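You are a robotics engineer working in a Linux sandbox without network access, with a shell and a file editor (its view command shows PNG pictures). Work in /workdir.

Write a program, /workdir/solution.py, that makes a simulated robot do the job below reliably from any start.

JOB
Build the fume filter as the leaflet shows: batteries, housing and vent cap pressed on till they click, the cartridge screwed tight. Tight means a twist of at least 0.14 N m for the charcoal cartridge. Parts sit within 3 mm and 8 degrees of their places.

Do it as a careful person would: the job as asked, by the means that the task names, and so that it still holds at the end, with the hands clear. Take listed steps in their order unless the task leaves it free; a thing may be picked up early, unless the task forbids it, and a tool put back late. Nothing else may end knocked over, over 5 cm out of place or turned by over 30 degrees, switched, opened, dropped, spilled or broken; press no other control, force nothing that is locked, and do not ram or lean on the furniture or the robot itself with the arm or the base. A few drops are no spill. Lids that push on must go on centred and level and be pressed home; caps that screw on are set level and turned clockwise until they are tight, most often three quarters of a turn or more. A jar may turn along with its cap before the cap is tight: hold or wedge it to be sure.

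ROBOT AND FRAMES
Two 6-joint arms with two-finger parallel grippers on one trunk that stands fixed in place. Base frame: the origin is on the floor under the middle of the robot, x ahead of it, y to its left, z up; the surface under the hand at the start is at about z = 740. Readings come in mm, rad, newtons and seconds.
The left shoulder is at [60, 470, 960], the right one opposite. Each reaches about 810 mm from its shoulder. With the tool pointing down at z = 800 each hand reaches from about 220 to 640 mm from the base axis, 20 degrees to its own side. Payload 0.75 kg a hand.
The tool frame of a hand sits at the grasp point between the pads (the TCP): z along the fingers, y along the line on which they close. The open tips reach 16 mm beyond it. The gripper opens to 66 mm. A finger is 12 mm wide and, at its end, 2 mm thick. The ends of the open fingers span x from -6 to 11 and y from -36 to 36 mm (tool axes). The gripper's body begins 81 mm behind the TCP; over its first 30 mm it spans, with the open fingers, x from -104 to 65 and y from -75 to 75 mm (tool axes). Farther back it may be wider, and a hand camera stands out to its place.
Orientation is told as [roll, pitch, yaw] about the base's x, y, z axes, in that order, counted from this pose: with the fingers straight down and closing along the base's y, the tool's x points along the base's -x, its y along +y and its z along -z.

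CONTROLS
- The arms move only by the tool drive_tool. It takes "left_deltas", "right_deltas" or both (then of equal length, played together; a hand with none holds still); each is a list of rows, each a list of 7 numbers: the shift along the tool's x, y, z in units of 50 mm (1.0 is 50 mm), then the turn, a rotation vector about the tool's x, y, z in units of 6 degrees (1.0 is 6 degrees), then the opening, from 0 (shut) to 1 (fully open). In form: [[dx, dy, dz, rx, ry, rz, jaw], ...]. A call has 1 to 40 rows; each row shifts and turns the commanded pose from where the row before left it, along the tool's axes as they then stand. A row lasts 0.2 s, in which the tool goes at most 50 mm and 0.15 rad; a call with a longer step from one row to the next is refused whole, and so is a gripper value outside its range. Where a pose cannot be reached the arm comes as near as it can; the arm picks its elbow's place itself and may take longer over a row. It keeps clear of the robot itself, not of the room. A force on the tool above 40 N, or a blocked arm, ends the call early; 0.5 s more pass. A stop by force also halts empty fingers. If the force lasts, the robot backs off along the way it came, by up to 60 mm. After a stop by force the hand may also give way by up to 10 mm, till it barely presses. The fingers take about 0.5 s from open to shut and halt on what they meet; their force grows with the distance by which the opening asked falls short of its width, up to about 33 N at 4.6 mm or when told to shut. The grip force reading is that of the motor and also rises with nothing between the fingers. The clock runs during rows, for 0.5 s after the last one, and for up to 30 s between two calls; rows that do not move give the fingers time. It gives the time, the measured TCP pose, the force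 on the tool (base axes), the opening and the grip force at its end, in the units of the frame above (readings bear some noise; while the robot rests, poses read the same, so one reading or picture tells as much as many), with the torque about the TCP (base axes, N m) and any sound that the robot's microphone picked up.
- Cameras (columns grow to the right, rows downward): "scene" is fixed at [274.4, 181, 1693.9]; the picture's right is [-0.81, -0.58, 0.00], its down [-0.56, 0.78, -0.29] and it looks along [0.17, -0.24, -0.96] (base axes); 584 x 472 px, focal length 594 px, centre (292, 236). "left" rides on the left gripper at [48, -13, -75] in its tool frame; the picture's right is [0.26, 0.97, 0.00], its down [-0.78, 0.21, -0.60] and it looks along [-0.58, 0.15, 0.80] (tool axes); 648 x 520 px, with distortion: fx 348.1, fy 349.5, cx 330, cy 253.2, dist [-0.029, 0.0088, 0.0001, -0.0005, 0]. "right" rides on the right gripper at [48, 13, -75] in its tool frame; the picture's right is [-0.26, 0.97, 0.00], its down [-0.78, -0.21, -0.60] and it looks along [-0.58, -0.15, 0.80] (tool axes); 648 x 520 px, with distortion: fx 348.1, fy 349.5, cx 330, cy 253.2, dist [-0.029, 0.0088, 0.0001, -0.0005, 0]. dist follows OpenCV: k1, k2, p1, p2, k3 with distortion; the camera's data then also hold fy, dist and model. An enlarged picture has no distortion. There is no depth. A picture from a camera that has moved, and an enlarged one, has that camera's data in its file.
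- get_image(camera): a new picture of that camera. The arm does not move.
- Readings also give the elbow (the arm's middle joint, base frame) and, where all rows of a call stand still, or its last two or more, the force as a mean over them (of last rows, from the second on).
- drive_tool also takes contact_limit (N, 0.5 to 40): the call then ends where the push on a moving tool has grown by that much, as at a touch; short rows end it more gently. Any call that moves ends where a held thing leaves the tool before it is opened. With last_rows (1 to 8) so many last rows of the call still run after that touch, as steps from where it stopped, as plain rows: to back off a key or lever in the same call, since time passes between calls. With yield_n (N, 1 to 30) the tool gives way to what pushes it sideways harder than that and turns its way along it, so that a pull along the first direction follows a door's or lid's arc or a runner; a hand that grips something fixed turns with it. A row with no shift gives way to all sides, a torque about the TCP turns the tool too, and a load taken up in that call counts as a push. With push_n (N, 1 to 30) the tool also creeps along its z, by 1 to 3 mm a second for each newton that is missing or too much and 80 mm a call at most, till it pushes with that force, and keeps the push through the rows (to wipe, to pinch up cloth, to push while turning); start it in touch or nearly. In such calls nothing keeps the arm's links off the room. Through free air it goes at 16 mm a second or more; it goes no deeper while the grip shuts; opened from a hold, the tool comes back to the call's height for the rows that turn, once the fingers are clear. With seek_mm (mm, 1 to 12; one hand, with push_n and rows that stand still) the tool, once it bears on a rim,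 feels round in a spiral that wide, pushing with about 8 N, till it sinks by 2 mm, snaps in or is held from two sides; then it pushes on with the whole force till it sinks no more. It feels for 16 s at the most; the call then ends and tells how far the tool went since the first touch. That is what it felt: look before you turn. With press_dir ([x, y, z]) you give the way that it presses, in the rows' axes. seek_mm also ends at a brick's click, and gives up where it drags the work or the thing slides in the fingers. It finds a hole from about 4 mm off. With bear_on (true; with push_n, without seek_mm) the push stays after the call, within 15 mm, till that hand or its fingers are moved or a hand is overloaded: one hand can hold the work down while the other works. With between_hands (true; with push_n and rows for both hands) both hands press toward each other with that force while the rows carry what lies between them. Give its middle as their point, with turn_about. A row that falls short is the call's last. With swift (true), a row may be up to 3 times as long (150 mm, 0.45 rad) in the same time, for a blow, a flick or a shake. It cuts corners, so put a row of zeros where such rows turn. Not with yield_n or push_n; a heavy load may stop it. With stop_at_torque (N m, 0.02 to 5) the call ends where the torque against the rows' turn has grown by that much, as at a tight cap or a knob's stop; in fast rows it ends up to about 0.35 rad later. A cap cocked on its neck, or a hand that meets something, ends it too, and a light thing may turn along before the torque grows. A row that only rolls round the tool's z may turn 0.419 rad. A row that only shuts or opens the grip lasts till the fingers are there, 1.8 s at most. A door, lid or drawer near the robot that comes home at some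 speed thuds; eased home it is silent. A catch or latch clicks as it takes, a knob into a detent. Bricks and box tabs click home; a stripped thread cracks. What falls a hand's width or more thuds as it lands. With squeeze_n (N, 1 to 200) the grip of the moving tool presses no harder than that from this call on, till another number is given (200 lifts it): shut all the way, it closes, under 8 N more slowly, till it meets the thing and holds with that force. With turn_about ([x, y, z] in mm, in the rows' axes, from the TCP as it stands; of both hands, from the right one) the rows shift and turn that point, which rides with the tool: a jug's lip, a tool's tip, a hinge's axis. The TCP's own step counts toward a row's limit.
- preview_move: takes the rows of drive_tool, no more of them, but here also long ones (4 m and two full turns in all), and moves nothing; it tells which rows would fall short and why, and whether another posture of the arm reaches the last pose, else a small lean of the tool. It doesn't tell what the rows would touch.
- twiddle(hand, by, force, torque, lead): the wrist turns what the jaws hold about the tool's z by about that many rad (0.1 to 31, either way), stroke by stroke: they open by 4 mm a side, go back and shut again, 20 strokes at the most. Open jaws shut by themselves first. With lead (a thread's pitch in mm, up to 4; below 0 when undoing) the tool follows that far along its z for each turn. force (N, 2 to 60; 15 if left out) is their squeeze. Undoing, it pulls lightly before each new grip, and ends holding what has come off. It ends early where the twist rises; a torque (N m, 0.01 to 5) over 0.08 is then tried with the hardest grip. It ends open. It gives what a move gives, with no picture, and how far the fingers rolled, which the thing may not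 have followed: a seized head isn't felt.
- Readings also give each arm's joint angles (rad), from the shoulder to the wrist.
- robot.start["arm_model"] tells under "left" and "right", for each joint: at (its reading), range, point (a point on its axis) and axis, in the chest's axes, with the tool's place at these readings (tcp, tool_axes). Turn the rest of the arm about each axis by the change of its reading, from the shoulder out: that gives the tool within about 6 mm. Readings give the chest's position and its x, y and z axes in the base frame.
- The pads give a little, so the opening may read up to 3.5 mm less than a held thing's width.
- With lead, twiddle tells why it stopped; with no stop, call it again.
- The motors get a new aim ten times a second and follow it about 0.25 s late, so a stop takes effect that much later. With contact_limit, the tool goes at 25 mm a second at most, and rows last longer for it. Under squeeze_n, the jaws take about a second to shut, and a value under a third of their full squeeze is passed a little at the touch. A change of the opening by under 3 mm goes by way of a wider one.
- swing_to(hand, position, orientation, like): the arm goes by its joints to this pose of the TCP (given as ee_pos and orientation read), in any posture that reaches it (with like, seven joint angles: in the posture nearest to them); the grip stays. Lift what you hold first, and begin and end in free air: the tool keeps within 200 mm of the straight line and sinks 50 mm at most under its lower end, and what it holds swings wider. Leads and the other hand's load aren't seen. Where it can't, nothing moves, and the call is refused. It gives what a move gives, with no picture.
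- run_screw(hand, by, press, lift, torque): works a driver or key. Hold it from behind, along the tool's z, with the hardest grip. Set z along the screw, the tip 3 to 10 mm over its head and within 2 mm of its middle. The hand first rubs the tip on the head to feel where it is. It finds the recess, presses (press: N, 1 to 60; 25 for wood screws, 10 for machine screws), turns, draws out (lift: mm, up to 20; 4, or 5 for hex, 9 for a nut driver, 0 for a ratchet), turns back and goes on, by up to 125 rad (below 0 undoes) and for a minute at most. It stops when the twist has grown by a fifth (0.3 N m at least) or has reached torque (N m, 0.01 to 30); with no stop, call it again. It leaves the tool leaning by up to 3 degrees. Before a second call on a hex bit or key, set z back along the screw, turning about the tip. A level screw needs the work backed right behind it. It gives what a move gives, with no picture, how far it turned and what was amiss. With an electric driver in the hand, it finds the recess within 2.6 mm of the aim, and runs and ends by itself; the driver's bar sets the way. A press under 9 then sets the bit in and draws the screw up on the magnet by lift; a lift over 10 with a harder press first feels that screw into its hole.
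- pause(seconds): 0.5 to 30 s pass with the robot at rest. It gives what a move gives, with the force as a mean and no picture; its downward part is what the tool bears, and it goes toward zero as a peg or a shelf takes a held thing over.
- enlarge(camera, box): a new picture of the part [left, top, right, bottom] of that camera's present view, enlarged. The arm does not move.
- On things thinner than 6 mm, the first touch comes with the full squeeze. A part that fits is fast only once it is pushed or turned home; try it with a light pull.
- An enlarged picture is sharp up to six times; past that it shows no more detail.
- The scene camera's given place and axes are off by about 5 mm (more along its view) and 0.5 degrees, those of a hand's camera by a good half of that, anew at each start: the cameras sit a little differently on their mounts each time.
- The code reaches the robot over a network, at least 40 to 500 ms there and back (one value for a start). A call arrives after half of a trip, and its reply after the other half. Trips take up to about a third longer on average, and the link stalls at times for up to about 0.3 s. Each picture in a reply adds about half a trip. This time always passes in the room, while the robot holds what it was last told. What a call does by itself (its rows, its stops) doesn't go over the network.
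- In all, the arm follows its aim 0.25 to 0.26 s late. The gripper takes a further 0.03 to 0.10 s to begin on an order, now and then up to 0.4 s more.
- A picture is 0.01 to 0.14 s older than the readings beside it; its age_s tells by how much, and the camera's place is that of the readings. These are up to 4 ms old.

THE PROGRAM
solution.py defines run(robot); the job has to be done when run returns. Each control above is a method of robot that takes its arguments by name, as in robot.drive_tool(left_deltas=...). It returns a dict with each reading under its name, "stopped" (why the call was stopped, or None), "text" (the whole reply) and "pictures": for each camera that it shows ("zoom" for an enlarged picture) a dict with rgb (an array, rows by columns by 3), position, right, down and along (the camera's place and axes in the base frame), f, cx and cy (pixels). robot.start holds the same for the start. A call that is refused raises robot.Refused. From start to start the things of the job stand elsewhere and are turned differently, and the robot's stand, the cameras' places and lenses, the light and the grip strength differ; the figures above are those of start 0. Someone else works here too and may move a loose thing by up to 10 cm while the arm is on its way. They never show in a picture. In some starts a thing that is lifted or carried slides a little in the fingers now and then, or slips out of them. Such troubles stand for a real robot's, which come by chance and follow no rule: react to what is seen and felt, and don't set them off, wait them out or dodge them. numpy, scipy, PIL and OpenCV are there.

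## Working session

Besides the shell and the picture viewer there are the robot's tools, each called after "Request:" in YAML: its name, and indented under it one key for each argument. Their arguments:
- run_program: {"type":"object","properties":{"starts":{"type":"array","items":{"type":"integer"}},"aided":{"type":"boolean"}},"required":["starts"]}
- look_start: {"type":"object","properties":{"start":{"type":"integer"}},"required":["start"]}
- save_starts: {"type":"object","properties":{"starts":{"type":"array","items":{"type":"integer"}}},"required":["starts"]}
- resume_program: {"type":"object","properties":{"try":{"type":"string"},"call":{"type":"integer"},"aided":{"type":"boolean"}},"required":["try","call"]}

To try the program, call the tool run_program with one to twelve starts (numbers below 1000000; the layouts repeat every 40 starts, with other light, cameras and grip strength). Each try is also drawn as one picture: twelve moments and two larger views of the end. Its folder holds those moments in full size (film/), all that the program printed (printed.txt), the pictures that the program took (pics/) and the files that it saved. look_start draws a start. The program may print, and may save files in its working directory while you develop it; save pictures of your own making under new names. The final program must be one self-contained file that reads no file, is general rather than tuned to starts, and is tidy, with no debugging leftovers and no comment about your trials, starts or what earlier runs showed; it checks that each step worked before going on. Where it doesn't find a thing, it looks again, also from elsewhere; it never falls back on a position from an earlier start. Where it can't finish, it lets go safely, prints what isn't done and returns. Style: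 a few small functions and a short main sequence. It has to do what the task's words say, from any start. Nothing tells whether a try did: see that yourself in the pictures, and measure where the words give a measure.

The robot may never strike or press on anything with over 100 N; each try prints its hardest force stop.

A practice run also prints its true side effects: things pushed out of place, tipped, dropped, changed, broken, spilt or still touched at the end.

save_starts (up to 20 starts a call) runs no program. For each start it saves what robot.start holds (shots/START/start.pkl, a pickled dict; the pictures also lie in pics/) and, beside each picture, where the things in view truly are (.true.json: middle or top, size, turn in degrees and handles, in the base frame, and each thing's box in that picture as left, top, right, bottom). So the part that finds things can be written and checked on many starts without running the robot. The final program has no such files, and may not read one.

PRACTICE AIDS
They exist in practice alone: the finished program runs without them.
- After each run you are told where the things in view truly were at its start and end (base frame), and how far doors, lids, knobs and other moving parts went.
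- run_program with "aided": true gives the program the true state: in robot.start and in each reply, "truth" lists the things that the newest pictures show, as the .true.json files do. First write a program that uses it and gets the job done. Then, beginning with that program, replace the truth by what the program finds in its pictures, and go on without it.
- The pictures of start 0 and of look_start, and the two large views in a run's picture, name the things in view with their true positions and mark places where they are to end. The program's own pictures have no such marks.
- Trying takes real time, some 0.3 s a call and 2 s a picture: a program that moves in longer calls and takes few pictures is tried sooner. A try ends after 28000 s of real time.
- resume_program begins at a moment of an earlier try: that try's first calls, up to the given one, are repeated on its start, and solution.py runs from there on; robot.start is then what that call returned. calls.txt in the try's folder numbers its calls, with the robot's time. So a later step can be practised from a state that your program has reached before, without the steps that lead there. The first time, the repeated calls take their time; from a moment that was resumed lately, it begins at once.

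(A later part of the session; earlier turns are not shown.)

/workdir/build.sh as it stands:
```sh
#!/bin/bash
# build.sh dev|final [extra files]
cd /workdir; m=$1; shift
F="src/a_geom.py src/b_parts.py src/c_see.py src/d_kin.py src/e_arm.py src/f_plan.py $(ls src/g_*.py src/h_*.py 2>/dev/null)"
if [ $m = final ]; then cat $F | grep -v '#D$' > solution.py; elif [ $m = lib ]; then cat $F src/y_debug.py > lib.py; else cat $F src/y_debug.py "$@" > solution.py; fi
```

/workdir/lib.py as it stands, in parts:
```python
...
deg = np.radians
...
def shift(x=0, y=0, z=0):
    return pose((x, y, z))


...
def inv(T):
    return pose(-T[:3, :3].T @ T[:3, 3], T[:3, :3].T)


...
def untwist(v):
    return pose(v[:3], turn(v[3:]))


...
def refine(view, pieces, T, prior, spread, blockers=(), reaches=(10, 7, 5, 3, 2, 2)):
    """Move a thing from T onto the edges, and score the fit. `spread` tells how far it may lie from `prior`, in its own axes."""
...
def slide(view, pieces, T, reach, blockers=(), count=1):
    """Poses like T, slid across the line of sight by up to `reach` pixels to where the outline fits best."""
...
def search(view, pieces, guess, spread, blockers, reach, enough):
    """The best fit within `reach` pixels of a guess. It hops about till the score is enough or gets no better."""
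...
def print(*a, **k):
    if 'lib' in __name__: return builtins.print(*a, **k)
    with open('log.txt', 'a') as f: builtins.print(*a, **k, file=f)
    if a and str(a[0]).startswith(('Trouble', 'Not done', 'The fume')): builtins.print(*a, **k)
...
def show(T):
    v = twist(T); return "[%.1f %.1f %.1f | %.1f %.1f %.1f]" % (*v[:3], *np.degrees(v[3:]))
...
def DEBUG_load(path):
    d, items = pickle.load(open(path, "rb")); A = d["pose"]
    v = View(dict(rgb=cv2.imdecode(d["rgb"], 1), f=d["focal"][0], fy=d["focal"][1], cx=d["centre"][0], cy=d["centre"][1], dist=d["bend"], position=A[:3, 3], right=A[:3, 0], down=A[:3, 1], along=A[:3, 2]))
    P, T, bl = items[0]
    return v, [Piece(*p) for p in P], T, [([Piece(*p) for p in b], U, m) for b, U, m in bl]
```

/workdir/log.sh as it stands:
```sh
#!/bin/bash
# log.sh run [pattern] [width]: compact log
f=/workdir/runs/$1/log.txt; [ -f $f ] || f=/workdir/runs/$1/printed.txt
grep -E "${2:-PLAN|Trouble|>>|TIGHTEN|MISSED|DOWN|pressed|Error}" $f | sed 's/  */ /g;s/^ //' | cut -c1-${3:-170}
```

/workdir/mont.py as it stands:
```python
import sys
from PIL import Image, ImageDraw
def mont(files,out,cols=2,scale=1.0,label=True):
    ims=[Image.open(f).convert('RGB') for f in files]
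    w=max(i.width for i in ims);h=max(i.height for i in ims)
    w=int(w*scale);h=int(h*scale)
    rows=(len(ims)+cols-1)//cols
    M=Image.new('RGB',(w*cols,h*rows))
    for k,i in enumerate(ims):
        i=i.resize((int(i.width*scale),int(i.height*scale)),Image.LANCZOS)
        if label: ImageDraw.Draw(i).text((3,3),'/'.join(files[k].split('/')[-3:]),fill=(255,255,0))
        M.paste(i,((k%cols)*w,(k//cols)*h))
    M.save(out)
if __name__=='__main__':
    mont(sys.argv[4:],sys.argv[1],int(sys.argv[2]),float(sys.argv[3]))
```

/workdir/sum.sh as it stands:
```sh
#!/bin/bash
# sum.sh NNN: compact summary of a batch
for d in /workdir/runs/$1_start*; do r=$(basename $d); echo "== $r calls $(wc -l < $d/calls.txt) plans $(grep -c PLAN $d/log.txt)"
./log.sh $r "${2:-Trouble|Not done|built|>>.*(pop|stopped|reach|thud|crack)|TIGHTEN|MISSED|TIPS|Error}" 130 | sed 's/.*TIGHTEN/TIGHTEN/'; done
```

Request:
run_program:
  starts: [6,15,11,14,41,43,45,48]
  aided: true

```text
start 6: the program ran to its end; ended at 684 s after 342 calls; force stops 0; side effects: none; picture: runs/040_start6/film.png
truly, at the start (base frame, mm): filter chassis middle [389.0, 25.0, 750.0], turned 3.0 degrees; filter fan middle [525.0, 80.0, 750.0], turned 37.0 degrees; dust filter middle [374.0, 204.0, 750.0], turned -128.0 degrees; battery pack middle [450.0, -179.0, 751.0], turned 152.0 degrees; battery pack middle [531.0, -21.0, 751.0], turned 67.0 degrees; filter housing middle [549.0, 215.0, 760.0], turned -111.0 degrees; charcoal cartridge middle [339.0, -145.0, 768.0], turned 31.0 degrees; vent cap middle [443.0, -103.0, 752.0], turned -98.0 degrees; locating cone middle [338.0, 337.0, 748.0], turned 90.0 degrees; pouring gate middle [430.0, 353.0, 749.0], turned -70.0 degrees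; locating cone middle [350.0, 391.0, 748.0], turned 90.0 degrees; printed tram middle [438.0, 425.0, 751.0], turned -98.0 degrees; locating cone middle [338.0, 445.0, 748.0], turned 90.0 degrees; parting bed middle [533.0, 405.0, 751.0], turned -87.0 degrees; filter leaflet middle [757.0, 46.0, 873.0], turned -83.0 degrees
truly, at the end (base frame, mm): filter chassis middle [385.0, 30.0, 750.0], turned -4.0 degrees; filter housing middle [385.0, 30.0, 771.0], turned -4.0 degrees; charcoal cartridge middle [385.0, 30.0, 812.0], turned 86.0 degrees; vent cap middle [385.0, 30.0, 846.0], turned -71.0 degrees; locating cone middle [338.0, 445.0, 748.0], turned 90.0 degrees; locating cone middle [350.0, 391.0, 748.0], turned 90.0 degrees; locating cone middle [338.0, 337.0, 748.0], turned 90.0 degrees; printed tram middle [438.0, 425.0, 751.0], turned -98.0 degrees; pouring gate middle [430.0, 353.0, 749.0], turned -70.0 degrees; scrap tray middle [496.0, -555.0, 753.0], turned 0.0 degrees; parting bed middle [533.0, 405.0, 751.0], turned -87.0 degrees; thumb nut middle [436.0, -765.0, 794.0], turned -90.0 degrees; long mould wall middle [411.0, 805.0, 773.0], turned -90.0 degrees; slotted block middle [388.0, 805.0, 749.0], turned -90.0 degrees; long mould wall middle [457.0, 805.0, 773.0], turned -90.0 degrees
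Trouble: the battery is not where it was
The fume filter is built.

start 15: the program ran to its end; ended at 993 s after 512 calls; force stops 0; side effects: none; picture: runs/040_start15/film.png
truly, at the start (base frame, mm): filter chassis middle [488.0, 9.0, 750.0], turned -11.0 degrees; filter fan middle [378.0, 201.0, 750.0], turned 72.0 degrees; dust filter middle [360.0, 119.0, 750.0], turned 96.0 degrees; battery pack middle [294.0, 18.0, 751.0], turned -110.0 degrees; battery pack middle [350.0, -66.0, 751.0], turned 118.0 degrees; filter housing middle [504.0, 230.0, 760.0], turned 40.0 degrees; charcoal cartridge middle [526.0, -139.0, 768.0], turned -71.0 degrees; vent cap middle [509.0, 107.0, 752.0], turned -114.0 degrees; locating cone middle [338.0, 387.0, 748.0], turned 90.0 degrees; pouring gate middle [430.0, 403.0, 749.0], turned -70.0 degrees; locating cone middle [350.0, 441.0, 748.0], turned 90.0 degrees
truly, at the end (base frame, mm): filter chassis middle [414.0, 43.0, 750.0], turned -14.0 degrees; filter housing middle [414.0, 43.0, 771.0], turned -14.0 degrees; charcoal cartridge middle [414.0, 43.0, 812.0], turned -91.0 degrees; vent cap middle [414.0, 43.0, 846.0], turned -104.0 degrees; locating cone middle [338.0, 495.0, 748.0], turned 90.0 degrees; locating cone middle [350.0, 441.0, 748.0], turned 90.0 degrees; locating cone middle [338.0, 387.0, 748.0], turned 90.0 degrees; printed tram middle [438.0, 475.0, 751.0], turned -98.0 degrees; pouring gate middle [430.0, 403.0, 749.0], turned -70.0 degrees; scrap tray middle [496.0, -505.0, 753.0], turned 0.0 degrees; parting bed middle [533.0, 455.0, 751.0], turned -87.0 degrees; vat wall middle [436.0, -805.0, 780.0], turned -90.0 degrees; seal frame middle [436.0, -805.0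, 762.0], turned -90.0 degrees; new film middle [436.0, -805.0, 753.0], turned -90.0 degrees; vat foot middle [436.0, -805.0, 765.0], turned -90.0 degrees
Trouble: the fan is not where it was
Trouble: a latch does not take
Trouble: a latch does not take
The fume filter is built.

start 11: the program ran to its end; ended at 735 s after 423 calls; force stops 0; side effects: none; picture: runs/040_start11/film.png
truly, at the start (base frame, mm): filter chassis middle [475.0, -57.0, 750.0], turned 87.0 degrees; filter fan middle [317.0, 146.0, 750.0], turned 102.0 degrees; dust filter middle [382.0, 259.0, 750.0], turned 69.0 degrees; battery pack middle [425.0, 111.0, 751.0], turned 179.0 degrees; battery pack middle [456.0, -183.0, 751.0], turned 15.0 degrees; filter housing middle [499.0, 139.0, 760.0], turned -78.0 degrees; charcoal cartridge middle [351.0, -56.0, 768.0], turned -53.0 degrees; vent cap middle [361.0, -180.0, 752.0], turned 116.0 degrees; pouring gate middle [380.0, 353.0, 749.0], turned -70.0 degrees; locating cone middle [288.0, 337.0, 748.0], turned 90.0 degrees; locating cone middle [300.0, 391.0, 748.0], turned 90.0 degrees; printed tram middle [388.0, 425.0, 751.0], turned -98.0 degrees; parting bed middle [483.0, 405.0, 751.0], turned -87.0 degrees; filter leaflet middle [691.0, 22.0, 873.0], turned -101.0 degrees; locating cone middle [288.0, 445.0, 748.0], turned 90.0 degrees
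truly, at the end (base frame, mm): filter chassis middle [433.0, -61.0, 750.0], turned 84.0 degrees; dust filter middle [433.0, -61.0, 843.0], turned 85.0 degrees; filter housing middle [433.0, -61.0, 771.0], turned -96.0 degrees; charcoal cartridge middle [433.0, -61.0, 812.0], turned 114.0 degrees; vent cap middle [433.0, -61.0, 846.0], turned 129.0 degrees; locating cone middle [288.0, 445.0, 748.0], turned 90.0 degrees; locating cone middle [300.0, 391.0, 748.0], turned 90.0 degrees; printed tram middle [388.0, 425.0, 751.0], turned -98.0 degrees; locating cone middle [288.0, 337.0, 748.0], turned 90.0 degrees; pouring gate middle [380.0, 353.0, 749.0], turned -70.0 degrees; scrap tray middle [446.0, -555.0, 753.0], turned 0.0 degrees; parting bed middle [483.0, 405.0, 751.0], turned -87.0 degrees; thumb nut middle [386.0, -765.0, 794.0], turned -90.0 degrees; mould leaflet middle [667.0, 600.0, 873.0], turned -90.0 degrees; vat wall middle [386.0, -855.0, 780.0], turned -90.0 degrees
Trouble: the fan is not in the hand
The fume filter is built.

start 14: the program ran to its end; ended at 762 s after 379 calls; force stops 0; side effects: none; picture: runs/040_start14/film.png
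truly, at the start (base frame, mm): filter chassis middle [382.0, 24.0, 750.0], turned -177.0 degrees; filter fan middle [541.0, -62.0, 750.0], turned -71.0 degrees; dust filter middle [370.0, 118.0, 750.0], turned -10.0 degrees; battery pack middle [412.0, -78.0, 751.0], turned 23.0 degrees; battery pack middle [286.0, -201.0, 751.0], turned 60.0 degrees; filter housing middle [477.0, 174.0, 760.0], turned 73.0 degrees; charcoal cartridge middle [516.0, -161.0, 768.0], turned -149.0 degrees; vent cap middle [370.0, -154.0, 752.0], turned 121.0 degrees; locating cone middle [338.0, 287.0, 748.0], turned 90.0 degrees; pouring gate middle [430.0, 303.0, 749.0], turned -70.0 degrees; locating cone middle [350.0, 341.0, 748.0], turned 90.0 degrees; printed tram middle [438.0, 375.0, 751.0], turned -98.0 degrees; locating cone middle [338.0, 395.0, 748.0], turned 90.0 degrees; parting bed middle [533.0, 355.0, 751.0], turned -87.0 degrees
truly, at the end (base frame, mm): filter chassis middle [376.0, 31.0, 750.0], turned 173.0 degrees; filter housing middle [376.0, 31.0, 771.0], turned 173.0 degrees; charcoal cartridge middle [376.0, 31.0, 812.0], turned 179.0 degrees; vent cap middle [376.0, 31.0, 846.0], turned 128.0 degrees; locating cone middle [338.0, 395.0, 748.0], turned 90.0 degrees; locating cone middle [350.0, 341.0, 748.0], turned 90.0 degrees; printed tram middle [438.0, 375.0, 751.0], turned -98.0 degrees; locating cone middle [338.0, 287.0, 748.0], turned 90.0 degrees; pouring gate middle [430.0, 303.0, 749.0], turned -70.0 degrees; scrap tray middle [496.0, -605.0, 753.0], turned 0.0 degrees; parting bed middle [533.0, 355.0, 751.0], turned -87.0 degrees
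Trouble: the right arm fell short: stopped in row 6 (right hand): the held thing left the tool; the commanded pose is now the measured one
Trouble: the cartridge is not on its seat
The fume filter is built.

start 41: the program ran to its end; ended at 587 s after 351 calls; force stops 0; side effects: none; picture: runs/040_start41/film.png
truly, at the start (base frame, mm): filter chassis middle [426.0, 110.0, 750.0], turned -87.0 degrees; filter fan middle [297.0, 188.0, 750.0], turned -111.0 degrees; dust filter middle [594.0, 148.0, 750.0], turned -43.0 degrees; battery pack middle [439.0, -107.0, 751.0], turned -26.0 degrees; battery pack middle [518.0, -13.0, 751.0], turned -46.0 degrees; filter housing middle [536.0, 293.0, 760.0], turned -103.0 degrees; charcoal cartridge middle [296.0, 21.0, 768.0], turned -72.0 degrees; vent cap middle [526.0, -131.0, 752.0], turned 158.0 degrees; pouring gate middle [430.0, 403.0, 749.0], turned -70.0 degrees; locating cone middle [338.0, 387.0, 748.0], turned 90.0 degrees; locating cone middle [350.0, 441.0, 748.0], turned 90.0 degrees; printed tram middle [438.0, 475.0, 751.0], turned -98.0 degrees; parting bed middle [533.0, 455.0, 751.0], turned -87.0 degrees; locating cone middle [338.0, 495.0, 748.0], turned 90.0 degrees; filter leaflet middle [751.0, 72.0, 873.0], turned -95.0 degrees
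truly, at the end (base frame, mm): filter chassis middle [426.0, 111.0, 750.0], turned -88.0 degrees; filter housing middle [426.0, 111.0, 771.0], turned -88.0 degrees; charcoal cartridge middle [426.0, 111.0, 812.0], turned -108.0 degrees; vent cap middle [426.0, 111.0, 846.0], turned -133.0 degrees; locating cone middle [338.0, 495.0, 748.0], turned 90.0 degrees; locating cone middle [350.0, 441.0, 748.0], turned 90.0 degrees; locating cone middle [338.0, 387.0, 748.0], turned 90.0 degrees; printed tram middle [438.0, 475.0, 751.0], turned -98.0 degrees; pouring gate middle [430.0, 403.0, 749.0], turned -70.0 degrees; scrap tray middle [496.0, -505.0, 753.0], turned 0.0 degrees; parting bed middle [533.0, 455.0, 751.0], turned -87.0 degrees; thumb nut middle [436.0, -715.0, 794.0], turned -90.0 degrees; vat wall middle [436.0, -805.0, 780.0], turned -90.0 degrees; seal frame middle [436.0, -805.0, 762.0], turned -90.0 degrees; new film middle [436.0, -805.0, 753.0], turned -90.0 degrees; vat foot middle [436.0, -805.0, 765.0], turned -90.0 degrees
The fume filter is built.

start 43: the program ran to its end; ended at 741 s after 385 calls; force stops 0; side effects: none; picture: runs/040_start43/film.png
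truly, at the start (base frame, mm): filter chassis middle [490.0, 45.0, 750.0], turned -174.0 degrees; filter fan middle [354.0, -121.0, 750.0], turned 140.0 degrees; dust filter middle [506.0, 141.0, 750.0], turned 1.0 degrees; battery pack middle [451.0, -248.0, 751.0], turned 90.0 degrees; battery pack middle [436.0, -200.0, 751.0], turned 92.0 degrees; filter housing middle [333.0, 103.0, 760.0], turned -117.0 degrees; charcoal cartridge middle [502.0, -136.0, 768.0], turned 156.0 degrees; vent cap middle [592.0, -173.0, 752.0], turned -68.0 degrees; locating cone middle [338.0, 287.0, 748.0], turned 90.0 degrees; pouring gate middle [430.0, 303.0, 749.0], turned -70.0 degrees; locating cone middle [350.0, 341.0, 748.0], turned 90.0 degrees; printed tram middle [438.0, 375.0, 751.0], turned -98.0 degrees; locating cone middle [338.0, 395.0, 748.0], turned 90.0 degrees; parting bed middle [533.0, 355.0, 751.0], turned -87.0 degrees; filter leaflet middle [742.0, 101.0, 873.0], turned -98.0 degrees
truly, at the end (base frame, mm): filter chassis middle [391.0, -27.0, 750.0], turned -180.0 degrees; dust filter middle [390.0, -28.0, 843.0], turned -16.0 degrees; filter housing middle [391.0, -27.0, 771.0], turned -180.0 degrees; charcoal cartridge middle [391.0, -27.0, 812.0], turned 51.0 degrees; vent cap middle [391.0, -27.0, 846.0], turned -45.0 degrees; locating cone middle [338.0, 395.0, 748.0], turned 90.0 degrees; locating cone middle [350.0, 341.0, 748.0], turned 90.0 degrees; locating cone middle [338.0, 287.0, 748.0], turned 90.0 degrees; printed tram middle [438.0, 375.0, 751.0], turned -98.0 degrees; pouring gate middle [430.0, 303.0, 749.0], turned -70.0 degrees; scrap tray middle [496.0, -605.0, 753.0], turned 0.0 degrees; parting bed middle [533.0, 355.0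, 751.0], turned -87.0 degrees
The fume filter is built.

start 45: the program ran to its end; ended at 646 s after 341 calls; force stops 0; side effects: none; picture: runs/040_start45/film.png
truly, at the start (base frame, mm): filter chassis middle [405.0, 26.0, 750.0], turned -177.0 degrees; filter fan middle [360.0, 108.0, 750.0], turned -7.0 degrees; dust filter middle [501.0, 174.0, 750.0], turned -68.0 degrees; battery pack middle [518.0, -98.0, 751.0], turned -9.0 degrees; battery pack middle [418.0, -103.0, 751.0], turned 68.0 degrees; filter housing middle [506.0, 289.0, 760.0], turned 76.0 degrees; charcoal cartridge middle [320.0, -78.0, 768.0], turned -65.0 degrees; vent cap middle [535.0, -8.0, 752.0], turned -1.0 degrees; locating cone middle [338.0, 387.0, 748.0], turned 90.0 degrees; pouring gate middle [430.0, 403.0, 749.0], turned -70.0 degrees; locating cone middle [350.0, 441.0, 748.0], turned 90.0 degrees; printed tram middle [438.0, 475.0, 751.0], turned -98.0 degrees; locating cone middle [338.0, 495.0, 748.0], turned 90.0 degrees; filter leaflet middle [710.0, 118.0, 873.0], turned -92.0 degrees; parting bed middle [533.0, 455.0, 751.0], turned -87.0 degrees
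truly, at the end (base frame, mm): filter chassis middle [404.0, 27.0, 750.0], turned -178.0 degrees; filter housing middle [404.0, 27.0, 771.0], turned -178.0 degrees; charcoal cartridge middle [404.0, 27.0, 812.0], turned -43.0 degrees; vent cap middle [404.0, 27.0, 846.0], turned -20.0 degrees; locating cone middle [350.0, 441.0, 748.0], turned 90.0 degrees; locating cone middle [338.0, 387.0, 748.0], turned 90.0 degrees; printed tram middle [438.0, 475.0, 751.0], turned -98.0 degrees; pouring gate middle [430.0, 403.0, 749.0], turned -70.0 degrees; scrap tray middle [496.0, -505.0, 753.0], turned 0.0 degrees; parting bed middle [533.0, 455.0, 751.0], turned -87.0 degrees; thumb nut middle [436.0, -715.0, 794.0], turned -90.0 degrees; vat wall middle [436.0, -805.0, 780.0], turned -90.0 degrees; seal frame middle [436.0, -805.0, 762.0], turned -90.0 degrees; new film middle [436.0, -805.0, 753.0], turned -90.0 degrees; vat foot middle [436.0, -805.0, 765.0], turned -90.0 degrees
The fume filter is built.

start 48: the program ran to its end; ended at 651 s after 354 calls; force stops 0; side effects: none; picture: runs/040_start48/film.png
truly, at the start (base frame, mm): filter chassis middle [411.0, -20.0, 750.0], turned -97.0 degrees; filter fan middle [437.0, -165.0, 750.0], turned 81.0 degrees; dust filter middle [397.0, 111.0, 750.0], turned -49.0 degrees; battery pack middle [535.0, -72.0, 751.0], turned 170.0 degrees; battery pack middle [388.0, -248.0, 751.0], turned -179.0 degrees; filter housing middle [565.0, 125.0, 760.0], turned 78.0 degrees; charcoal cartridge middle [559.0, -203.0, 768.0], turned 80.0 degrees; vent cap middle [296.0, -33.0, 752.0], turned -15.0 degrees; locating cone middle [338.0, 287.0, 748.0], turned 90.0 degrees; pouring gate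 middle [430.0, 303.0, 749.0], turned -70.0 degrees; locating cone middle [350.0, 341.0, 748.0], turned 90.0 degrees; printed tram middle [438.0, 375.0, 751.0], turned -98.0 degrees; locating cone middle [338.0, 395.0, 748.0], turned 90.0 degrees; parting bed middle [533.0, 355.0, 751.0], turned -87.0 degrees; filter leaflet middle [733.0, -28.0, 873.0], turned -87.0 degrees
truly, at the end (base frame, mm): filter chassis middle [383.0, -53.0, 750.0], turned -100.0 degrees; dust filter middle [383.0, -53.0, 843.0], turned -59.0 degrees; filter housing middle [383.0, -53.0, 771.0], turned -100.0 degrees; charcoal cartridge middle [383.0, -53.0, 812.0], turned 30.0 degrees; vent cap middle [383.0, -53.0, 846.0], turned 80.0 degrees; locating cone middle [338.0, 395.0, 748.0], turned 90.0 degrees; locating cone middle [350.0, 341.0, 748.0], turned 90.0 degrees; printed tram middle [438.0, 375.0, 751.0], turned -98.0 degrees; locating cone middle [338.0, 287.0, 748.0], turned 90.0 degrees; pouring gate middle [430.0, 303.0, 749.0], turned -70.0 degrees; scrap tray middle [496.0, -605.0, 753.0], turned 0.0 degrees; parting bed middle [533.0, 355.0, 751.0], turned -87.0 degrees
The fume filter is built.
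```

```bash
cd /workdir; ./sum.sh 040 "Trouble|Not done|>>.*(pop|stopped|reach|thud|crack)|TIGHTEN|MISSED|TIPS|PULL|Error"; for d in runs/040_*; do echo $d snaps $(grep -c "heard.*snap" $d/log.txt) $(grep -o "held [a-z ]* 0\.[0-4][0-9]" $d/log.txt | sed 's/held //' | sort | tr '\n' ';'); done
```

```text
== 040_start11 calls 423 plans 9
Trouble: the fan is not in the hand
TIGHTEN ['0.49', '0.60'] [-1.5, -1.8, 10.5] 48.5
TIPS True -1.5
== 040_start14 calls 379 plans 9
>> 90.4 right ['stopped in row 6 (right hand): the held thing left the tool; the commanded pose is now the measured one']
Trouble: the right arm fell short: stopped in row 6 (right hand): the held thing left the tool; the commanded pose is now the meas
Trouble: the cartridge is not on its seat
TIGHTEN ['0.37', '0.54'] [2.3, -3.5, 13.3] 48.3
>> 608.9 left ["left hand out of reach, approached as far as the arm can: row 1 (row 1: the arm can't take that pose from this pos
TIPS True -1.3
== 040_start15 calls 512 plans 10
#4Trouble: the fan is not where it was
PULL 11.100000000000023 [6.2, -8.1, -1.5]
MISSED
0.09 0.06 0.07 0.02 0.05 0.09 0.03 0.04 0.04 0.04 0.07 0.04 0.07 >> 501.9 left ['heard: pop']
TIPS False -0.8
TIPS False 0.2
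Trouble: a latch does not take
TIPS False 0.1
TIPS False 0.4
Trouble: a latch does not take
TIPS False 0.1
TIPS False -0.1
TIGHTEN ['0.39', '0.49'] [-7.6, 8.5, 8.1] 49.0
>> 834.1 left ["left hand out of reach, approached as far as the arm can: row 1 (row 1: the arm can't take that pose from this pos
TIPS True -1.9
== 040_start41 calls 351 plans 8
TIGHTEN ['0.43', '0.56'] [-4.2, 3.3, 6.4] 48.3
TIPS True -0.5
== 040_start43 calls 385 plans 8
PULL 15.200000000000045 [1.6, 1.5, -1.7]
MISSED
PULL 16.600000000000023 [-1.0, -1.6, -2.0]
MISSED
PULL 15.0 [2.4, 6.8, -2.6]
MISSED
TIGHTEN ['0.45', '0.54'] [-1.5, -2.9, 6.5] 49.0
TIPS True -1.4
== 040_start45 calls 341 plans 8
TIGHTEN ['0.45', '0.51'] [0.2, -1.4, 10.2] 49.0
TIPS True -1.8
== 040_start48 calls 354 plans 9
PULL 14.100000000000023 [2.7, -2.8, -2.3]
MISSED
TIGHTEN ['0.41', '0.50'] [3.8, 4.7, 10.5] 48.2
TIPS True -1.2
== 040_start6 calls 342 plans 9
#17Trouble: the battery is not where it was
TIGHTEN ['0.48', '0.57'] [4.3, -6.2, 13.4] 49.1
TIPS True -1.3
runs/040_start11 snaps 4 fan 0.27;
runs/040_start14 snaps 4
runs/040_start15 snaps 5
runs/040_start41 snaps 4
runs/040_start43 snaps 4
runs/040_start45 snaps 4
runs/040_start48 snaps 4
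runs/040_start6 snaps 4
```

```bash
cd /workdir && awk '/PLAN housing/{p=1} /PLAN dust/{p=0} p' runs/040_start15/log.txt | grep -vE "found|reach |TRUTH" | sed 's/  */ /g;s/^ //' | cut -c1-175 | awk '/PLAN housing/{c++} {print}' | grep -vE "sight (housing|cartridge)" | head -120
```

```text
PLAN housing 1.0L8/56(1.4,1.2) True 131
#52 sight chassis 0.71 moved [0.2 -0.4 0.0 | 0.0 0.0 0.0] slack [-3.8 6.3 -3.0 | 0.7 1.9 -0.8]
#53 sight chassis 0.67 moved [-0.8 1.3 0.0 | 0.0 0.0 0.0] slack [-3.8 6.3 -3.1 | 0.5 1.7 -0.8]
#54 sight chassis 0.67 moved [0.4 -0.2 0.0 | 0.0 0.0 0.0] slack [-3.8 6.3 -3.3 | 0.4 1.5 -0.9]
gripped 55.1 32.8
#58 held housing 0.79 change [-0.0 0.1 0.2 | 0.2 -0.0 -0.2] width 55.1
vantage [-26.8 80.1 -7.3 | -0.2 0.1 -0.0]
#59 held housing 0.65 change [-0.1 0.0 0.0 | 0.1 0.0 0.1] width 55.1
#60 sight chassis 0.79 moved [-0.3 -0.1 0.0 | 0.0 0.0 0.0] slack [-4.2 6.3 -1.7 | -0.0 1.6 -0.3]
check [-0.0 -1.0 -2.2 | -0.4 -0.0 -0.5]
#61 held housing 0.83 change [0.3 -0.0 -0.0 | -0.0 0.1 -0.0] width 55.1
line_up [0.6 -0.4 15.7 | -0.2 -0.2 -0.1]
#62 held housing 0.89 change [0.1 -0.0 -0.0 | -0.0 0.1 0.0] width 55.1
DOWN housing [1.3 -0.1 0.8 | -0.2 -0.2 -0.1] [-1.0, 0.4, 5.7]
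>> 310.5 left ['heard: snap']
pressed 3 [0.7, -2.9, 8.5]
PLAN cartridge 5.8R16/50(1.3,1.1)[519,-135>290,75] False 164
gripped 48.7 32.9
#67 held cartridge 0.76 change [0.0 0.0 -0.1 | -0.0 -0.1 -1.3] width 48.7
#68 held cartridge 0.80 change [-0.1 -0.0 -0.0 | -0.0 0.0 -0.2] width 48.7
set down [3.3 -0.0 1.0 | -0.1 -0.3 0.2] [1.6, 5.4, 8.9]
PLAN cartridge 1.4L0/50(1.6,1.0) True 186
#69 sight chassis 0.85 moved [-0.3 0.0 0.0 | 0.0 0.0 0.0] slack [-4.2 6.4 -2.3 | -0.4 1.5 -1.3]
#70 sight chassis 0.86 moved [0.2 0.2 0.0 | 0.0 0.0 0.0] slack [-4.2 6.4 -2.6 | -0.3 1.5 -1.3]
#71 sight chassis 0.79 moved [-0.3 0.6 0.0 | 0.0 0.0 0.0] slack [-4.2 6.4 -2.5 | -0.4 1.5 -1.3]
gripped 47.8 33.0
#75 held cartridge 0.71 change [-0.1 -0.1 -0.1 | -0.1 0.1 1.7] width 47.8
vantage [-24.6 -80.0 -11.1 | 0.0 0.2 -0.2]
#76 held cartridge 0.76 change [-0.0 -0.0 -0.0 | -0.0 -0.0 1.5] width 47.8
#77 sight chassis 0.79 moved [-0.2 -0.4 0.0 | 0.0 0.0 0.0] slack [-4.6 5.9 -2.5 | 0.1 1.5 -1.4]
check [-0.6 -0.1 -0.6 | 0.4 0.1 0.0]
#78 held cartridge 0.77 change [-0.0 -0.0 0.0 | -0.0 -0.0 1.2] width 47.8
line_up [0.9 -0.1 15.5 | -0.2 -0.2 1.1]
#79 held cartridge 0.77 change [0.0 -0.0 0.0 | -0.0 -0.0 1.1] width 47.8
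line_up [-1.9 -0.6 11.6 | -0.0 0.4 1.1]
#80 held cartridge 0.77 change [0.0 -0.0 0.0 | -0.0 -0.0 0.5] width 47.8
line_up [2.3 -0.2 15.2 | 0.0 -0.5 0.7]
#81 held cartridge 0.76 change [0.0 -0.0 -0.0 | 0.0 0.0 0.4] width 47.8
line_up [1.0 0.2 15.0 | 0.0 -0.1 0.0]
#82 held cartridge 0.77 change [-0.0 0.0 0.0 | 0.0 0.0 0.4] width 47.8
line_up [0.4 0.2 14.0 | 0.1 0.0 0.4]
#83 held cartridge 0.74 change [0.0 -0.0 0.2 | -0.1 -0.2 -0.3] width 48.6
DOWN cartridge [-0.6 0.3 6.0 | -0.1 -0.1 -0.2] [-0.3, -0.8, 8.6]
0.07 0.04 0.06 0.05 0.08 0.07 0.06 stroke [4.9, -6.0, -0.2] 48.5
#84 sight chassis 0.79 moved [0.8 -0.8 0.0 | 0.0 0.0 -0.3] slack [-4.2 6.4 -2.4 | -0.4 1.4 -1.3]
#85 lie cartridge 0.71 [-0.7 -0.0 4.8 | 0.3 -0.5 0.5]
#86 sight chassis 0.64 moved [-0.4 -0.3 0.0 | 0.0 0.0 -0.1] slack [-4.2 6.4 -2.5 | -0.2 1.3 -1.3]
#87 lie cartridge 0.81 [-0.2 0.2 4.6 | -0.2 -0.4 0.2]
centre [-1.3 0.6 -0.5 | 0.1 -0.3 -0.0]
#88 sight chassis 0.66 moved [-0.1 0.2 0.0 | 0.0 0.0 -0.1] slack [-4.2 6.4 -2.6 | -0.1 1.3 -1.3]
#89 lie cartridge 0.82 [-0.2 0.3 4.6 | -0.3 -0.5 0.4]
centre [1.5 -0.3 -0.6 | -0.0 0.2 0.0]
#90 sight chassis 0.62 moved [0.0 -0.4 0.0 | 0.0 0.0 0.0] slack [-4.2 6.4 -2.6 | -0.0 1.3 -1.3]
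#91 lie cartridge 0.79 [-0.2 0.3 4.8 | -0.5 -0.5 -0.4]
centre [-2.3 0.6 4.0 | -0.1 -0.6 0.0]
0.09 0.06 0.07 0.02 0.05 0.09 0.03 0.04 0.04 0.04 0.07 0.04 0.07 >> 501.9 left ['heard: pop']
0.08 0.11 0.07 stroke [2.2, -5.4, 4.2] 48.5
#92 sight chassis 0.77 moved [0.1 -0.1 0.0 | 0.0 0.0 0.0] slack [-4.4 6.7 -3.9 | -0.7 1.0 -1.1]
#93 sight chassis 0.77 moved [-0.6 -0.0 0.0 | 0.0 0.0 0.0] slack [-4.4 6.7 -3.3 | -0.6 1.1 -1.1]
#94 sight chassis 0.67 moved [-0.1 -0.0 0.0 | 0.0 0.0 0.0] slack [-4.4 6.7 -3.1 | -0.9 1.0 -1.0]
>> 538.4 left ['heard: snap']
pressed 30 [8.6, -6.2, 31.5]
TIPS False -0.8
#95 sight chassis 0.77 moved [-0.0 -0.0 0.0 | 0.0 0.0 0.0] slack [-4.3 6.7 -2.0 | -0.6 1.1 -1.2]
#96 sight chassis 0.78 moved [0.1 0.4 0.0 | 0.0 0.0 0.0] slack [-4.3 6.7 -2.2 | -0.6 1.1 -1.2]
#97 sight chassis 0.68 moved [-0.1 -0.6 0.0 | 0.0 0.0 0.0] slack [-4.3 6.7 -2.4 | -0.8 0.9 -1.0]
pressed 30 [7.6, -6.1, 31.6]
TIPS False 0.2
Trouble: a latch does not take
#98 sight chassis 0.76 moved [-0.1 0.0 0.0 | 0.0 0.0 0.0] slack [-4.5 6.8 -3.6 | -0.6 1.2 -1.2]
#99 sight chassis 0.77 moved [0.4 -0.3 0.0 | 0.0 0.0 0.0] slack [-4.5 6.8 -2.2 | -0.6 1.1 -1.2]
#100 sight chassis 0.67 moved [-0.2 0.3 0.0 | 0.0 0.0 0.0] slack [-4.5 6.8 -2.4 | -0.7 0.9 -1.1]
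pressed 30 [0.5, -1.9, 25.8]
TIPS False 0.1
#101 sight chassis 0.76 moved [0.0 -0.1 0.0 | 0.0 0.0 0.0] slack [-4.5 6.6 -1.9 | -0.6 1.1 -1.2]
#102 sight chassis 0.77 moved [0.2 0.3 0.0 | 0.0 0.0 0.0] slack [-4.5 6.6 -2.2 | -0.6 1.1 -1.2]
#103 sight chassis 0.69 moved [-0.0 0.1 0.0 | 0.0 0.0 0.0] slack [-4.5 6.6 -2.0 | -1.0 0.9 -1.0]
pressed 30 [-6.5, 7.5, 23.8]
TIPS False 0.4
Trouble: a latch does not take
#104 sight chassis 0.75 moved [0.1 -0.1 0.0 | 0.0 0.0 0.0] slack [-4.4 6.5 -2.1 | -0.7 1.0 -1.2]
#105 sight chassis 0.77 moved [0.3 0.2 0.0 | 0.0 0.0 0.0] slack [-4.4 6.5 -1.9 | -0.6 1.0 -1.2]
#106 sight chassis 0.68 moved [-0.4 0.2 0.0 | 0.0 0.0 0.0] slack [-4.4 6.5 -2.4 | -0.9 0.9 -1.0]
pressed 30 [-4.0, 4.5, 27.0]
TIPS False 0.1
#107 sight chassis 0.77 moved [-0.0 -0.1 0.0 | 0.0 0.0 0.0] slack [-4.4 6.4 -2.0 | -0.7 1.2 -1.3]
#108 sight chassis 0.78 moved [0.3 -0.0 0.0 | 0.0 0.0 0.0] slack [-4.4 6.4 -2.3 | -0.6 1.1 -1.1]
#109 sight chassis 0.67 moved [-0.2 0.2 0.0 | 0.0 0.0 0.0] slack [-4.4 6.4 -2.3 | -0.7 0.9 -1.0]
pressed 30 [6.2, -6.7, 30.2]
TIPS False -0.1
#110 sight chassis 0.68 moved [-0.6 -1.6 0.0 | 0.0 0.0 0.0] slack [-5.9 4.2 -1.8 | 1.4 0.6 -1.3]
#111 sight chassis 0.61 moved [2.7 1.6 0.0 | 0.0 0.0 0.0] slack [-5.9 4.2 -1.8 | 1.5 1.4 -1.4]
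#112 sight chassis 0.57 moved [-1.0 2.4 0.0 | 0.0 0.0 0.0] slack [-5.9 4.2 -4.8 | 0.0 1.4 -1.2]
#113 sight chassis 0.68 moved [-0.1 0.3 0.0 | 0.0 0.0 0.0] slack [-5.9 4.2 -5.1 | -0.3 1.5 -0.5]
0.01 0.07 0.10 0.05 0.08 0.05 0.06 stroke [2.0, -1.9, 0.1] 48.7
#114 sight chassis 0.82 moved [-0.1 0.4 0.0 | 0.0 0.0 0.6] slack [-5.9 4.2 -2.7 | -0.5 1.3 -0.5]
#115 lie cartridge 0.71 [-0.4 -0.0 1.4 | 0.6 -0.4 0.1]
#116 sight chassis 0.64 moved [0.0 0.0 0.0 | 0.0 0.0 -0.1] slack [-5.9 4.2 -2.6 | -0.5 1.3 -0.5]
#117 lie cartridge 0.82 [-0.2 0.1 1.5 | -0.0 -0.3 -0.4]
centre [1.5 -0.9 -5.5 | 0.2 0.4 0.0]
#118 sight chassis 0.62 moved [0.0 0.1 0.0 | 0.0 0.0 -0.0] slack [-5.9 4.2 -2.5 | -0.5 1.3 -0.5]
#119 lie cartridge 0.82 [-0.2 0.0 1.5 | 0.0 -0.3 0.3]
centre [-1.9 0.5 4.5 | -0.1 -0.2 0.0]
#120 sight chassis 0.63 moved [0.1 -0.1 0.0 | 0.0 0.0 -0.0] slack [-5.9 4.2 -2.7 | -0.5 1.3 -0.5]
#121 lie cartridge 0.83 [-0.2 0.1 1.5 | -0.1 -0.3 -0.3]
centre [-0.2 -0.2 1.0 | 0.0 -0.1 0.0]
0.05 0.05 0.02 0.02 0.05 0.05 0.02 0.04 0.02 0.03 0.05 0.06 0.24 0.21 0.33 stroke [-2.3, 3.1, -1.0] 49.1
#122 sight chassis 0.80 moved [-0.0 -0.2 0.0 | 0.0 0.0 -0.8] slack [-5.9 4.2 -2.8 | -0.4 1.1 -0.5]
#123 lie cartridge 0.73 [-0.0 -0.2 -0.4 | 0.3 -0.0 -0.0]
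0.28 0.30 0.39 0.49 TIGHTEN ['0.39', '0.49'] [-7.6, 8.5, 8.1] 49.0
>> 834.1 left ["left hand out of reach, approached as far as the arm can: row 1 (row 1: the arm can't take that pose from this posture; short by 0.0 mm and 0.052 rad)"]
```

```bash
cd /workdir && awk '/PLAN cartridge/{p=1} /PLAN dust/{p=0} p' runs/040_start14/log.txt | grep -vE "found|reach " | sed 's/  */ /g;s/^ //' | cut -c1-150 | grep -B14 -A10 "not on its seat"; echo ------; grep -B12 -A14 "held thing left" runs/040_start14/log.txt | sed 's/  */ /g;s/^ //' | cut -c1-220 | head -32
```

```text
#82 sight chassis 1.00 moved [-0.1 -1.8 0.0 | 0.0 0.0 -1.1] slack [-2.8 -2.0 -4.0 | 0.8 0.5 0.5]
#83 lie cartridge 0.74 [1.1 0.2 3.2 | -0.4 -0.5 0.1]
#84 sight chassis 0.78 moved [1.7 0.2 0.0 | 0.0 0.0 -0.1] slack [-2.8 -2.0 -4.5 | 0.7 0.6 0.5]
#85 lie cartridge 0.77 [-0.1 0.3 2.7 | -0.6 -0.3 0.7]
centre [-0.8 -0.4 4.7 | -0.3 -0.7 -0.0]
0.11 0.08 0.04 0.05 0.04 0.04 0.03 0.10 0.04 0.05 0.03 0.04 0.04 0.04 0.06 0.03 0.06 stroke [-3.2, 3.2, 0.6] 48.5
#86 sight chassis 1.00 moved [-0.1 -1.5 0.0 | 0.0 0.0 -1.0] slack [-2.8 -2.0 -4.0 | 1.2 0.6 0.5]
#87 lie cartridge 0.75 [0.6 0.1 0.8 | -1.0 -0.6 0.2]
#88 sight chassis 0.77 moved [0.9 -0.1 0.0 | 0.0 0.0 -0.2] slack [-2.8 -2.0 -4.4 | 1.0 0.7 0.5]
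#89 lie cartridge 0.78 [-0.1 0.4 0.3 | -0.8 -0.4 0.3]
centre [-0.8 -0.1 5.0 | -0.4 -0.3 -0.0]
0.05 0.07 0.04 0.05 0.15 0.10 0.24 0.28 0.27 stroke [4.0, -4.1, 0.3] 49.2
#90 sight chassis 0.77 moved [-0.1 -1.9 0.0 | 0.0 0.0 -2.8] slack [-2.8 -2.0 -4.7 | 1.0 0.6 0.5]
#91 lie cartridge 0.28 [-0.7 0.1 2.3 | 0.4 0.2 0.0]
Trouble: the cartridge is not on its seat
TRUTH 277 chas 376,30,0 y174; fan 376,30,11 y-6; dust 370,118,0 y-10; batt 421,26,11 y-5 TILT1; batt 331,35,11 y-5 TILT1; hous 376,30,11 y174; cart 37
#92 sight chassis 0.76 moved [0.3 0.5 0.0 | 0.0 0.0 0.0] slack [-3.4 -2.8 -4.3 | 0.6 0.6 0.4]
#93 sight chassis 0.77 moved [-0.2 -0.6 0.0 | 0.0 0.0 0.0] slack [-3.4 -2.8 -4.0 | 0.7 0.7 0.4]
#94 sight chassis 0.80 moved [0.0 -0.1 0.0 | 0.0 0.0 0.0] slack [-3.4 -2.8 -4.4 | 0.7 0.7 0.4]
#95 sight chassis 0.74 moved [-0.4 -0.6 0.0 | 0.0 0.0 0.0] slack [-3.4 -2.8 -4.2 | 0.7 0.6 0.4]
#96 sight chassis 0.80 moved [0.3 0.1 0.0 | 0.0 0.0 0.0] slack [-3.4 -2.8 -4.1 | 0.8 0.6 0.3]
0.26 0.26 0.21 stroke [2.1, -4.1, 0.0] 49.4
#97 sight chassis 0.69 moved [0.2 0.3 0.0 | 0.0 0.0 -1.7] slack [-3.4 -2.8 -4.4 | 0.6 0.4 0.3]
#98 lie cartridge 0.67 [-0.0 0.1 -0.5 | -0.1 -0.2 0.0]
0.33 0.37 0.54 TIGHTEN ['0.37', '0.54'] [2.3, -3.5, 13.3] 48.3
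------
found vent cap (0, 0.0) 1.39 [365.7 -158.6 740.0 | 0.0 0.0 9.2] 0
found housing (0, 0.0) 1.38 [470.5 168.1 740.0 | 0.0 0.0 73.3] 0
PLAN battery 3.0R24/40(1.6,0.9) True 31
#15 sight battery 1.00 moved [-0.5 -0.7 0.0 | 0.0 0.0 -0.0] slack [-5.1 -1.5 -1.4 | -1.5 -2.0 2.0]
#16 sight battery 0.99 moved [0.2 -0.2 0.0 | 0.0 0.0 -0.0] slack [-5.1 -1.5 -1.7 | -1.5 -2.0 2.1]
reach battery 21 [-1.0 2.9 -0.3 | 0.0 0.0 0.2]
#17 sight battery 1.00 moved [0.8 0.2 0.0 | 0.0 0.0 -0.0] slack [-5.1 -1.5 -2.1 | -1.6 -1.9 2.2]
reach battery 21 [0.4 1.0 -0.1 | 0.2 -0.2 0.2]
#18 sight battery 0.99 moved [-1.0 -0.2 0.0 | 0.0 0.0 -0.0] slack [-5.1 -1.5 -1.3 | -1.6 -2.0 2.1]
reach battery 0 [0.6 -0.3 -0.2 | -0.1 0.0 -0.0]
gripped 39.0 24.0
#19 held battery 1.00 change [0.3 0.0 -0.2 | -0.0 -0.1 -0.0] width 39.0
>> 90.4 right ['stopped in row 6 (right hand): the held thing left the tool; the commanded pose is now the measured one']
Trouble: the right arm fell short: stopped in row 6 (right hand): the held thing left the tool; the commanded pose is now the measured one
TRUTH 51 chas 382,24,0 y-177; fan 381,24,11 y3; dust 370,118,0 y-10; batt 405,-117,0 y47; batt 286,-201,0 y60; hous 477,174,0 y73; cart 516,-161,0 y-149; vent 370,-154,0 y121;
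found chassis (0, 0.0) 1.29 [377.0 18.8 740.0 | 0.0 0.0 3.8] 0
found dust filter (0, 0.0) 1.72 [365.3 112.1 740.0 | 0.0 0.0 -0.0] 0
found cartridge (0, 0.0) 1.51 [511.5 -164.2 740.0 | 0.0 0.0 7.3] 0
found battery (0, 0.0) 1.48 [401.0 -120.4 740.0 | 0.0 0.0 48.5] 38
found vent cap (0, 0.0) 1.39 [365.6 -158.6 740.0 | 0.0 0.0 -13.2] 0
found battery (0, 0.0) 1.39 [282.4 -204.8 740.0 | 0.0 0.0 61.1] 0
found housing (0, 0.0) 1.38 [470.5 168.2 740.0 | 0.0 0.0 73.3] 0
PLAN battery 3.0R24/40(1.8,0.9) True 51
#20 sight battery 0.96 moved [-0.1 -0.3 0.0 | 0.0 0.0 0.0] slack [-5.3 -1.1 -2.2 | -1.8 -1.3 3.0]
#21 sight battery 0.90 moved [0.2 -0.8 0.0 | 0.0 0.0 0.0] slack [-5.3 -1.1 -2.5 | -1.8 -1.3 3.1]
reach battery 21 [0.4 1.3 0.2 | -0.2 0.1 -0.0]
#22 sight battery 0.82 moved [0.2 -0.1 0.0 | 0.0 0.0 0.0] slack [-5.3 -1.1 -2.5 | -1.6 -1.3 3.2]
reach battery 0 [0.7 -0.6 1.2 | 0.2 -0.3 0.1]
```

```bash
cd /workdir && python mont.py m.png 2 1.0 runs/040_start14/d090*.jpg runs/040_start14/d091*.jpg; grep -B16 -A6 "not in the hand" runs/040_start11/log.txt | sed 's/  */ /g;s/^ //' | cut -c1-200 | grep -v found
```

```text
PLAN fan 4.2L40/40(2.3,1.0) True 20
#4 sight fan 0.92 moved [0.9 -0.0 0.0 | 0.0 0.0 0.0] slack [-1.3 -0.3 -0.6 | 0.2 -0.1 0.4]
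#5 sight fan 0.84 moved [-0.5 0.4 0.0 | 0.0 0.0 0.0] slack [-1.3 -0.3 -0.4 | 0.5 -0.1 0.4]
reach fan 18 [0.9 -0.7 0.2 | 0.1 0.3 -0.4]
#6 sight fan 0.86 moved [0.1 -0.0 0.0 | 0.0 0.0 0.0] slack [-1.3 -0.3 -0.2 | 0.6 -0.0 0.4]
reach fan 0 [1.5 2.0 1.4 | 0.2 0.1 0.1]
#7 sight fan 0.85 moved [-0.1 0.0 0.0 | 0.0 0.0 0.0] slack [-1.3 -0.3 -0.3 | 0.7 -0.0 0.5]
reach fan 0 [-0.8 -1.0 -0.4 | 0.0 0.2 -0.2]
gripped 38.5 32.7
#8 held fan 0.79 change [0.2 -0.0 -0.0 | -0.0 -0.3 0.0] width 38.5
vantage [-16.7 28.1 17.1 | 1.0 0.7 -0.5]
#9 held fan 0.27 change [-0.3 0.0 -0.5 | -0.1 0.4 0.0] width 38.4
Trouble: the fan is not in the hand
TRUTH 39 chas 434,-61,0 y86; fan 455,-86,26 y84 TILT7; dust 382,259,0 y69; batt 425,111,0 y179; batt 456,-183,0 y15; hous 499,139,0 y-78; cart 351,-56,0 y-53; vent 361,-180,0 y116;
#10 held fan 0.77 change [-1.7 -0.0 -6.4 | -0.0 5.5 -0.0] width 38.4
set down [1.5 2.0 0.0 | 0.2 -0.3 0.4] [0.6, -2.4, 6.5]
TRUTH 51 chas 434,-61,0 y86; fan 294,26,0 y90; dust 382,259,0 y69; batt 425,111,0 y179; batt 456,-183,0 y15; hous 499,139,0 y-78; cart 351,-56,0 y-53; vent 361,-180,0 y116;
```

View /workdir/m.png

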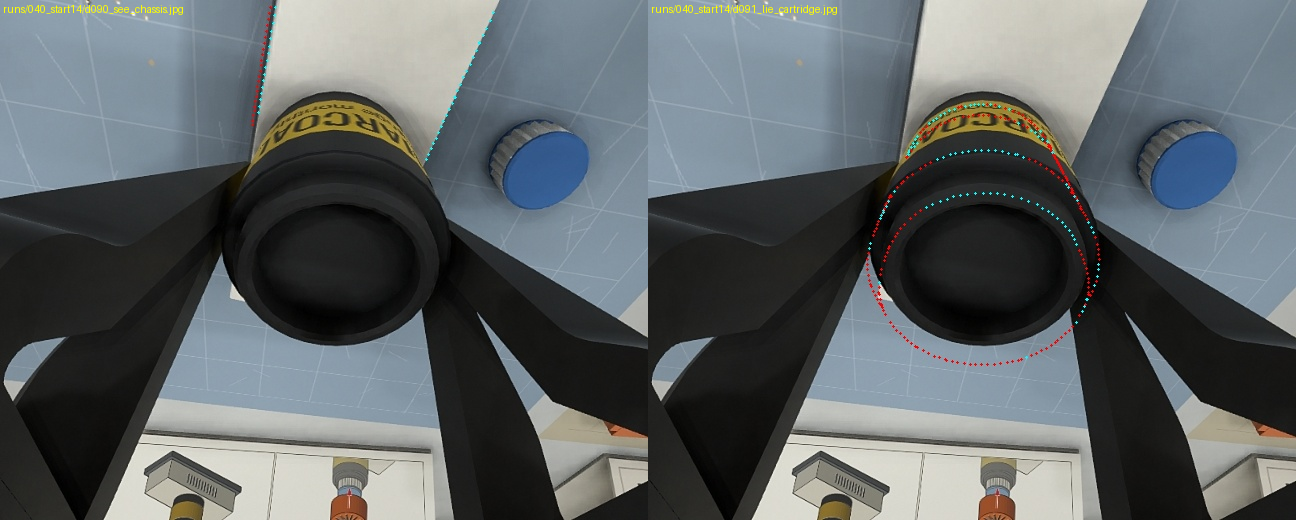

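```bash
cd /workdir && cat > t5.py <<'E'
from lib import *
v,P,T,bl=DEBUG_load('runs/040_start14/e091.pkl')
guess=T@inv(untwist(np.r_[-0.7,0.1,2.3,deg([0.4,0.2,0])]))
for sp in ([1.5,1.5,4,.04,.04,.04],[2.5,2.5,4,.04,.04,.04]):
  starts=[guess@shift(z=z) for z in (0,3,6)]
  starts+= [s for g in starts for s in slide(v,P,g,24,bl)]
  for s in starts:
    F,sc=refine(v,P,s,guess,sp,bl,(6,4,3,2)); print('%.2f'%sc,show(inv(guess)@F))
  F,sc=search(v,P,guess,sp,bl,24,0.62); print('search %.2f'%sc,show(inv(guess)@F))
v,P,T,bl=DEBUG_load('runs/040_start11/e009.pkl')
v8,_,T8,_=DEBUG_load('runs/040_start11/e008.pkl'); v10,_,T10,_=DEBUG_load('runs/040_start11/e010.pkl')
guess=T8
hold=None
for sp in ([6,1.2,6,.006,.2,.006],):
  for s in [guess]+slide(v,P,guess,40,bl,2)+slide(v,P,guess,70,bl,3):
    F,sc=refine(v,P,s,guess,sp,bl); print('%.2f'%sc,show(inv(guess)@F))
  F,sc=search(v,P,guess,sp,bl,40,0.72); print('search %.2f'%sc,show(inv(guess)@F))
print(show(inv(guess)@T10), refine(v,P,T10,guess,sp,bl)[1])
E
./build.sh lib; python t5.py;  python mont.py m.png 3 0.7 runs/040_start11/d008*.jpg runs/040_start11/d009*.jpg runs/040_start11/d010*.jpg
```

```text
0.29 [-0.7 0.1 2.1 | 0.4 0.1 0.1]
0.28 [-0.6 0.1 2.3 | 0.4 0.1 0.1]
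0.24 [0.3 -0.1 5.8 | 0.2 -0.7 0.1]
0.65 [2.3 0.0 -0.9 | -0.6 0.2 0.4]
0.65 [2.3 0.0 -0.9 | -0.6 0.2 0.4]
0.45 [2.8 0.2 2.5 | -1.4 0.7 0.3]
search 0.65 [2.3 0.0 -0.9 | -0.6 0.2 0.3]
0.29 [-0.7 0.1 2.1 | 0.4 0.2 0.0]
0.28 [-0.6 0.1 2.1 | 0.4 0.1 -0.0]
0.24 [0.2 -0.1 5.8 | 0.2 -0.7 0.2]
0.66 [2.4 0.0 -0.9 | -0.6 0.2 0.4]
0.65 [2.4 0.0 -0.9 | -0.7 0.2 0.4]
0.46 [2.8 0.1 2.5 | -1.4 0.7 0.3]
search 0.65 [2.4 0.0 -0.9 | -0.6 0.2 0.4]
0.26 [-0.7 0.0 -0.3 | -0.1 0.8 0.0]
0.43 [-0.9 0.0 -5.7 | -0.0 1.7 0.0]
0.35 [-0.2 -1.1 -6.1 | -0.0 1.2 0.0]
0.43 [-0.9 0.0 -5.7 | -0.0 1.7 0.0]
0.35 [-0.2 -1.1 -6.1 | -0.0 1.2 0.0]
0.36 [-0.0 -1.7 -6.1 | -0.0 1.1 0.0]
search 0.71 [-2.0 0.0 -6.4 | 0.0 5.8 -0.0]
[-1.9 0.0 -6.4 | -0.0 5.8 -0.0] 0.7047943914630869
```

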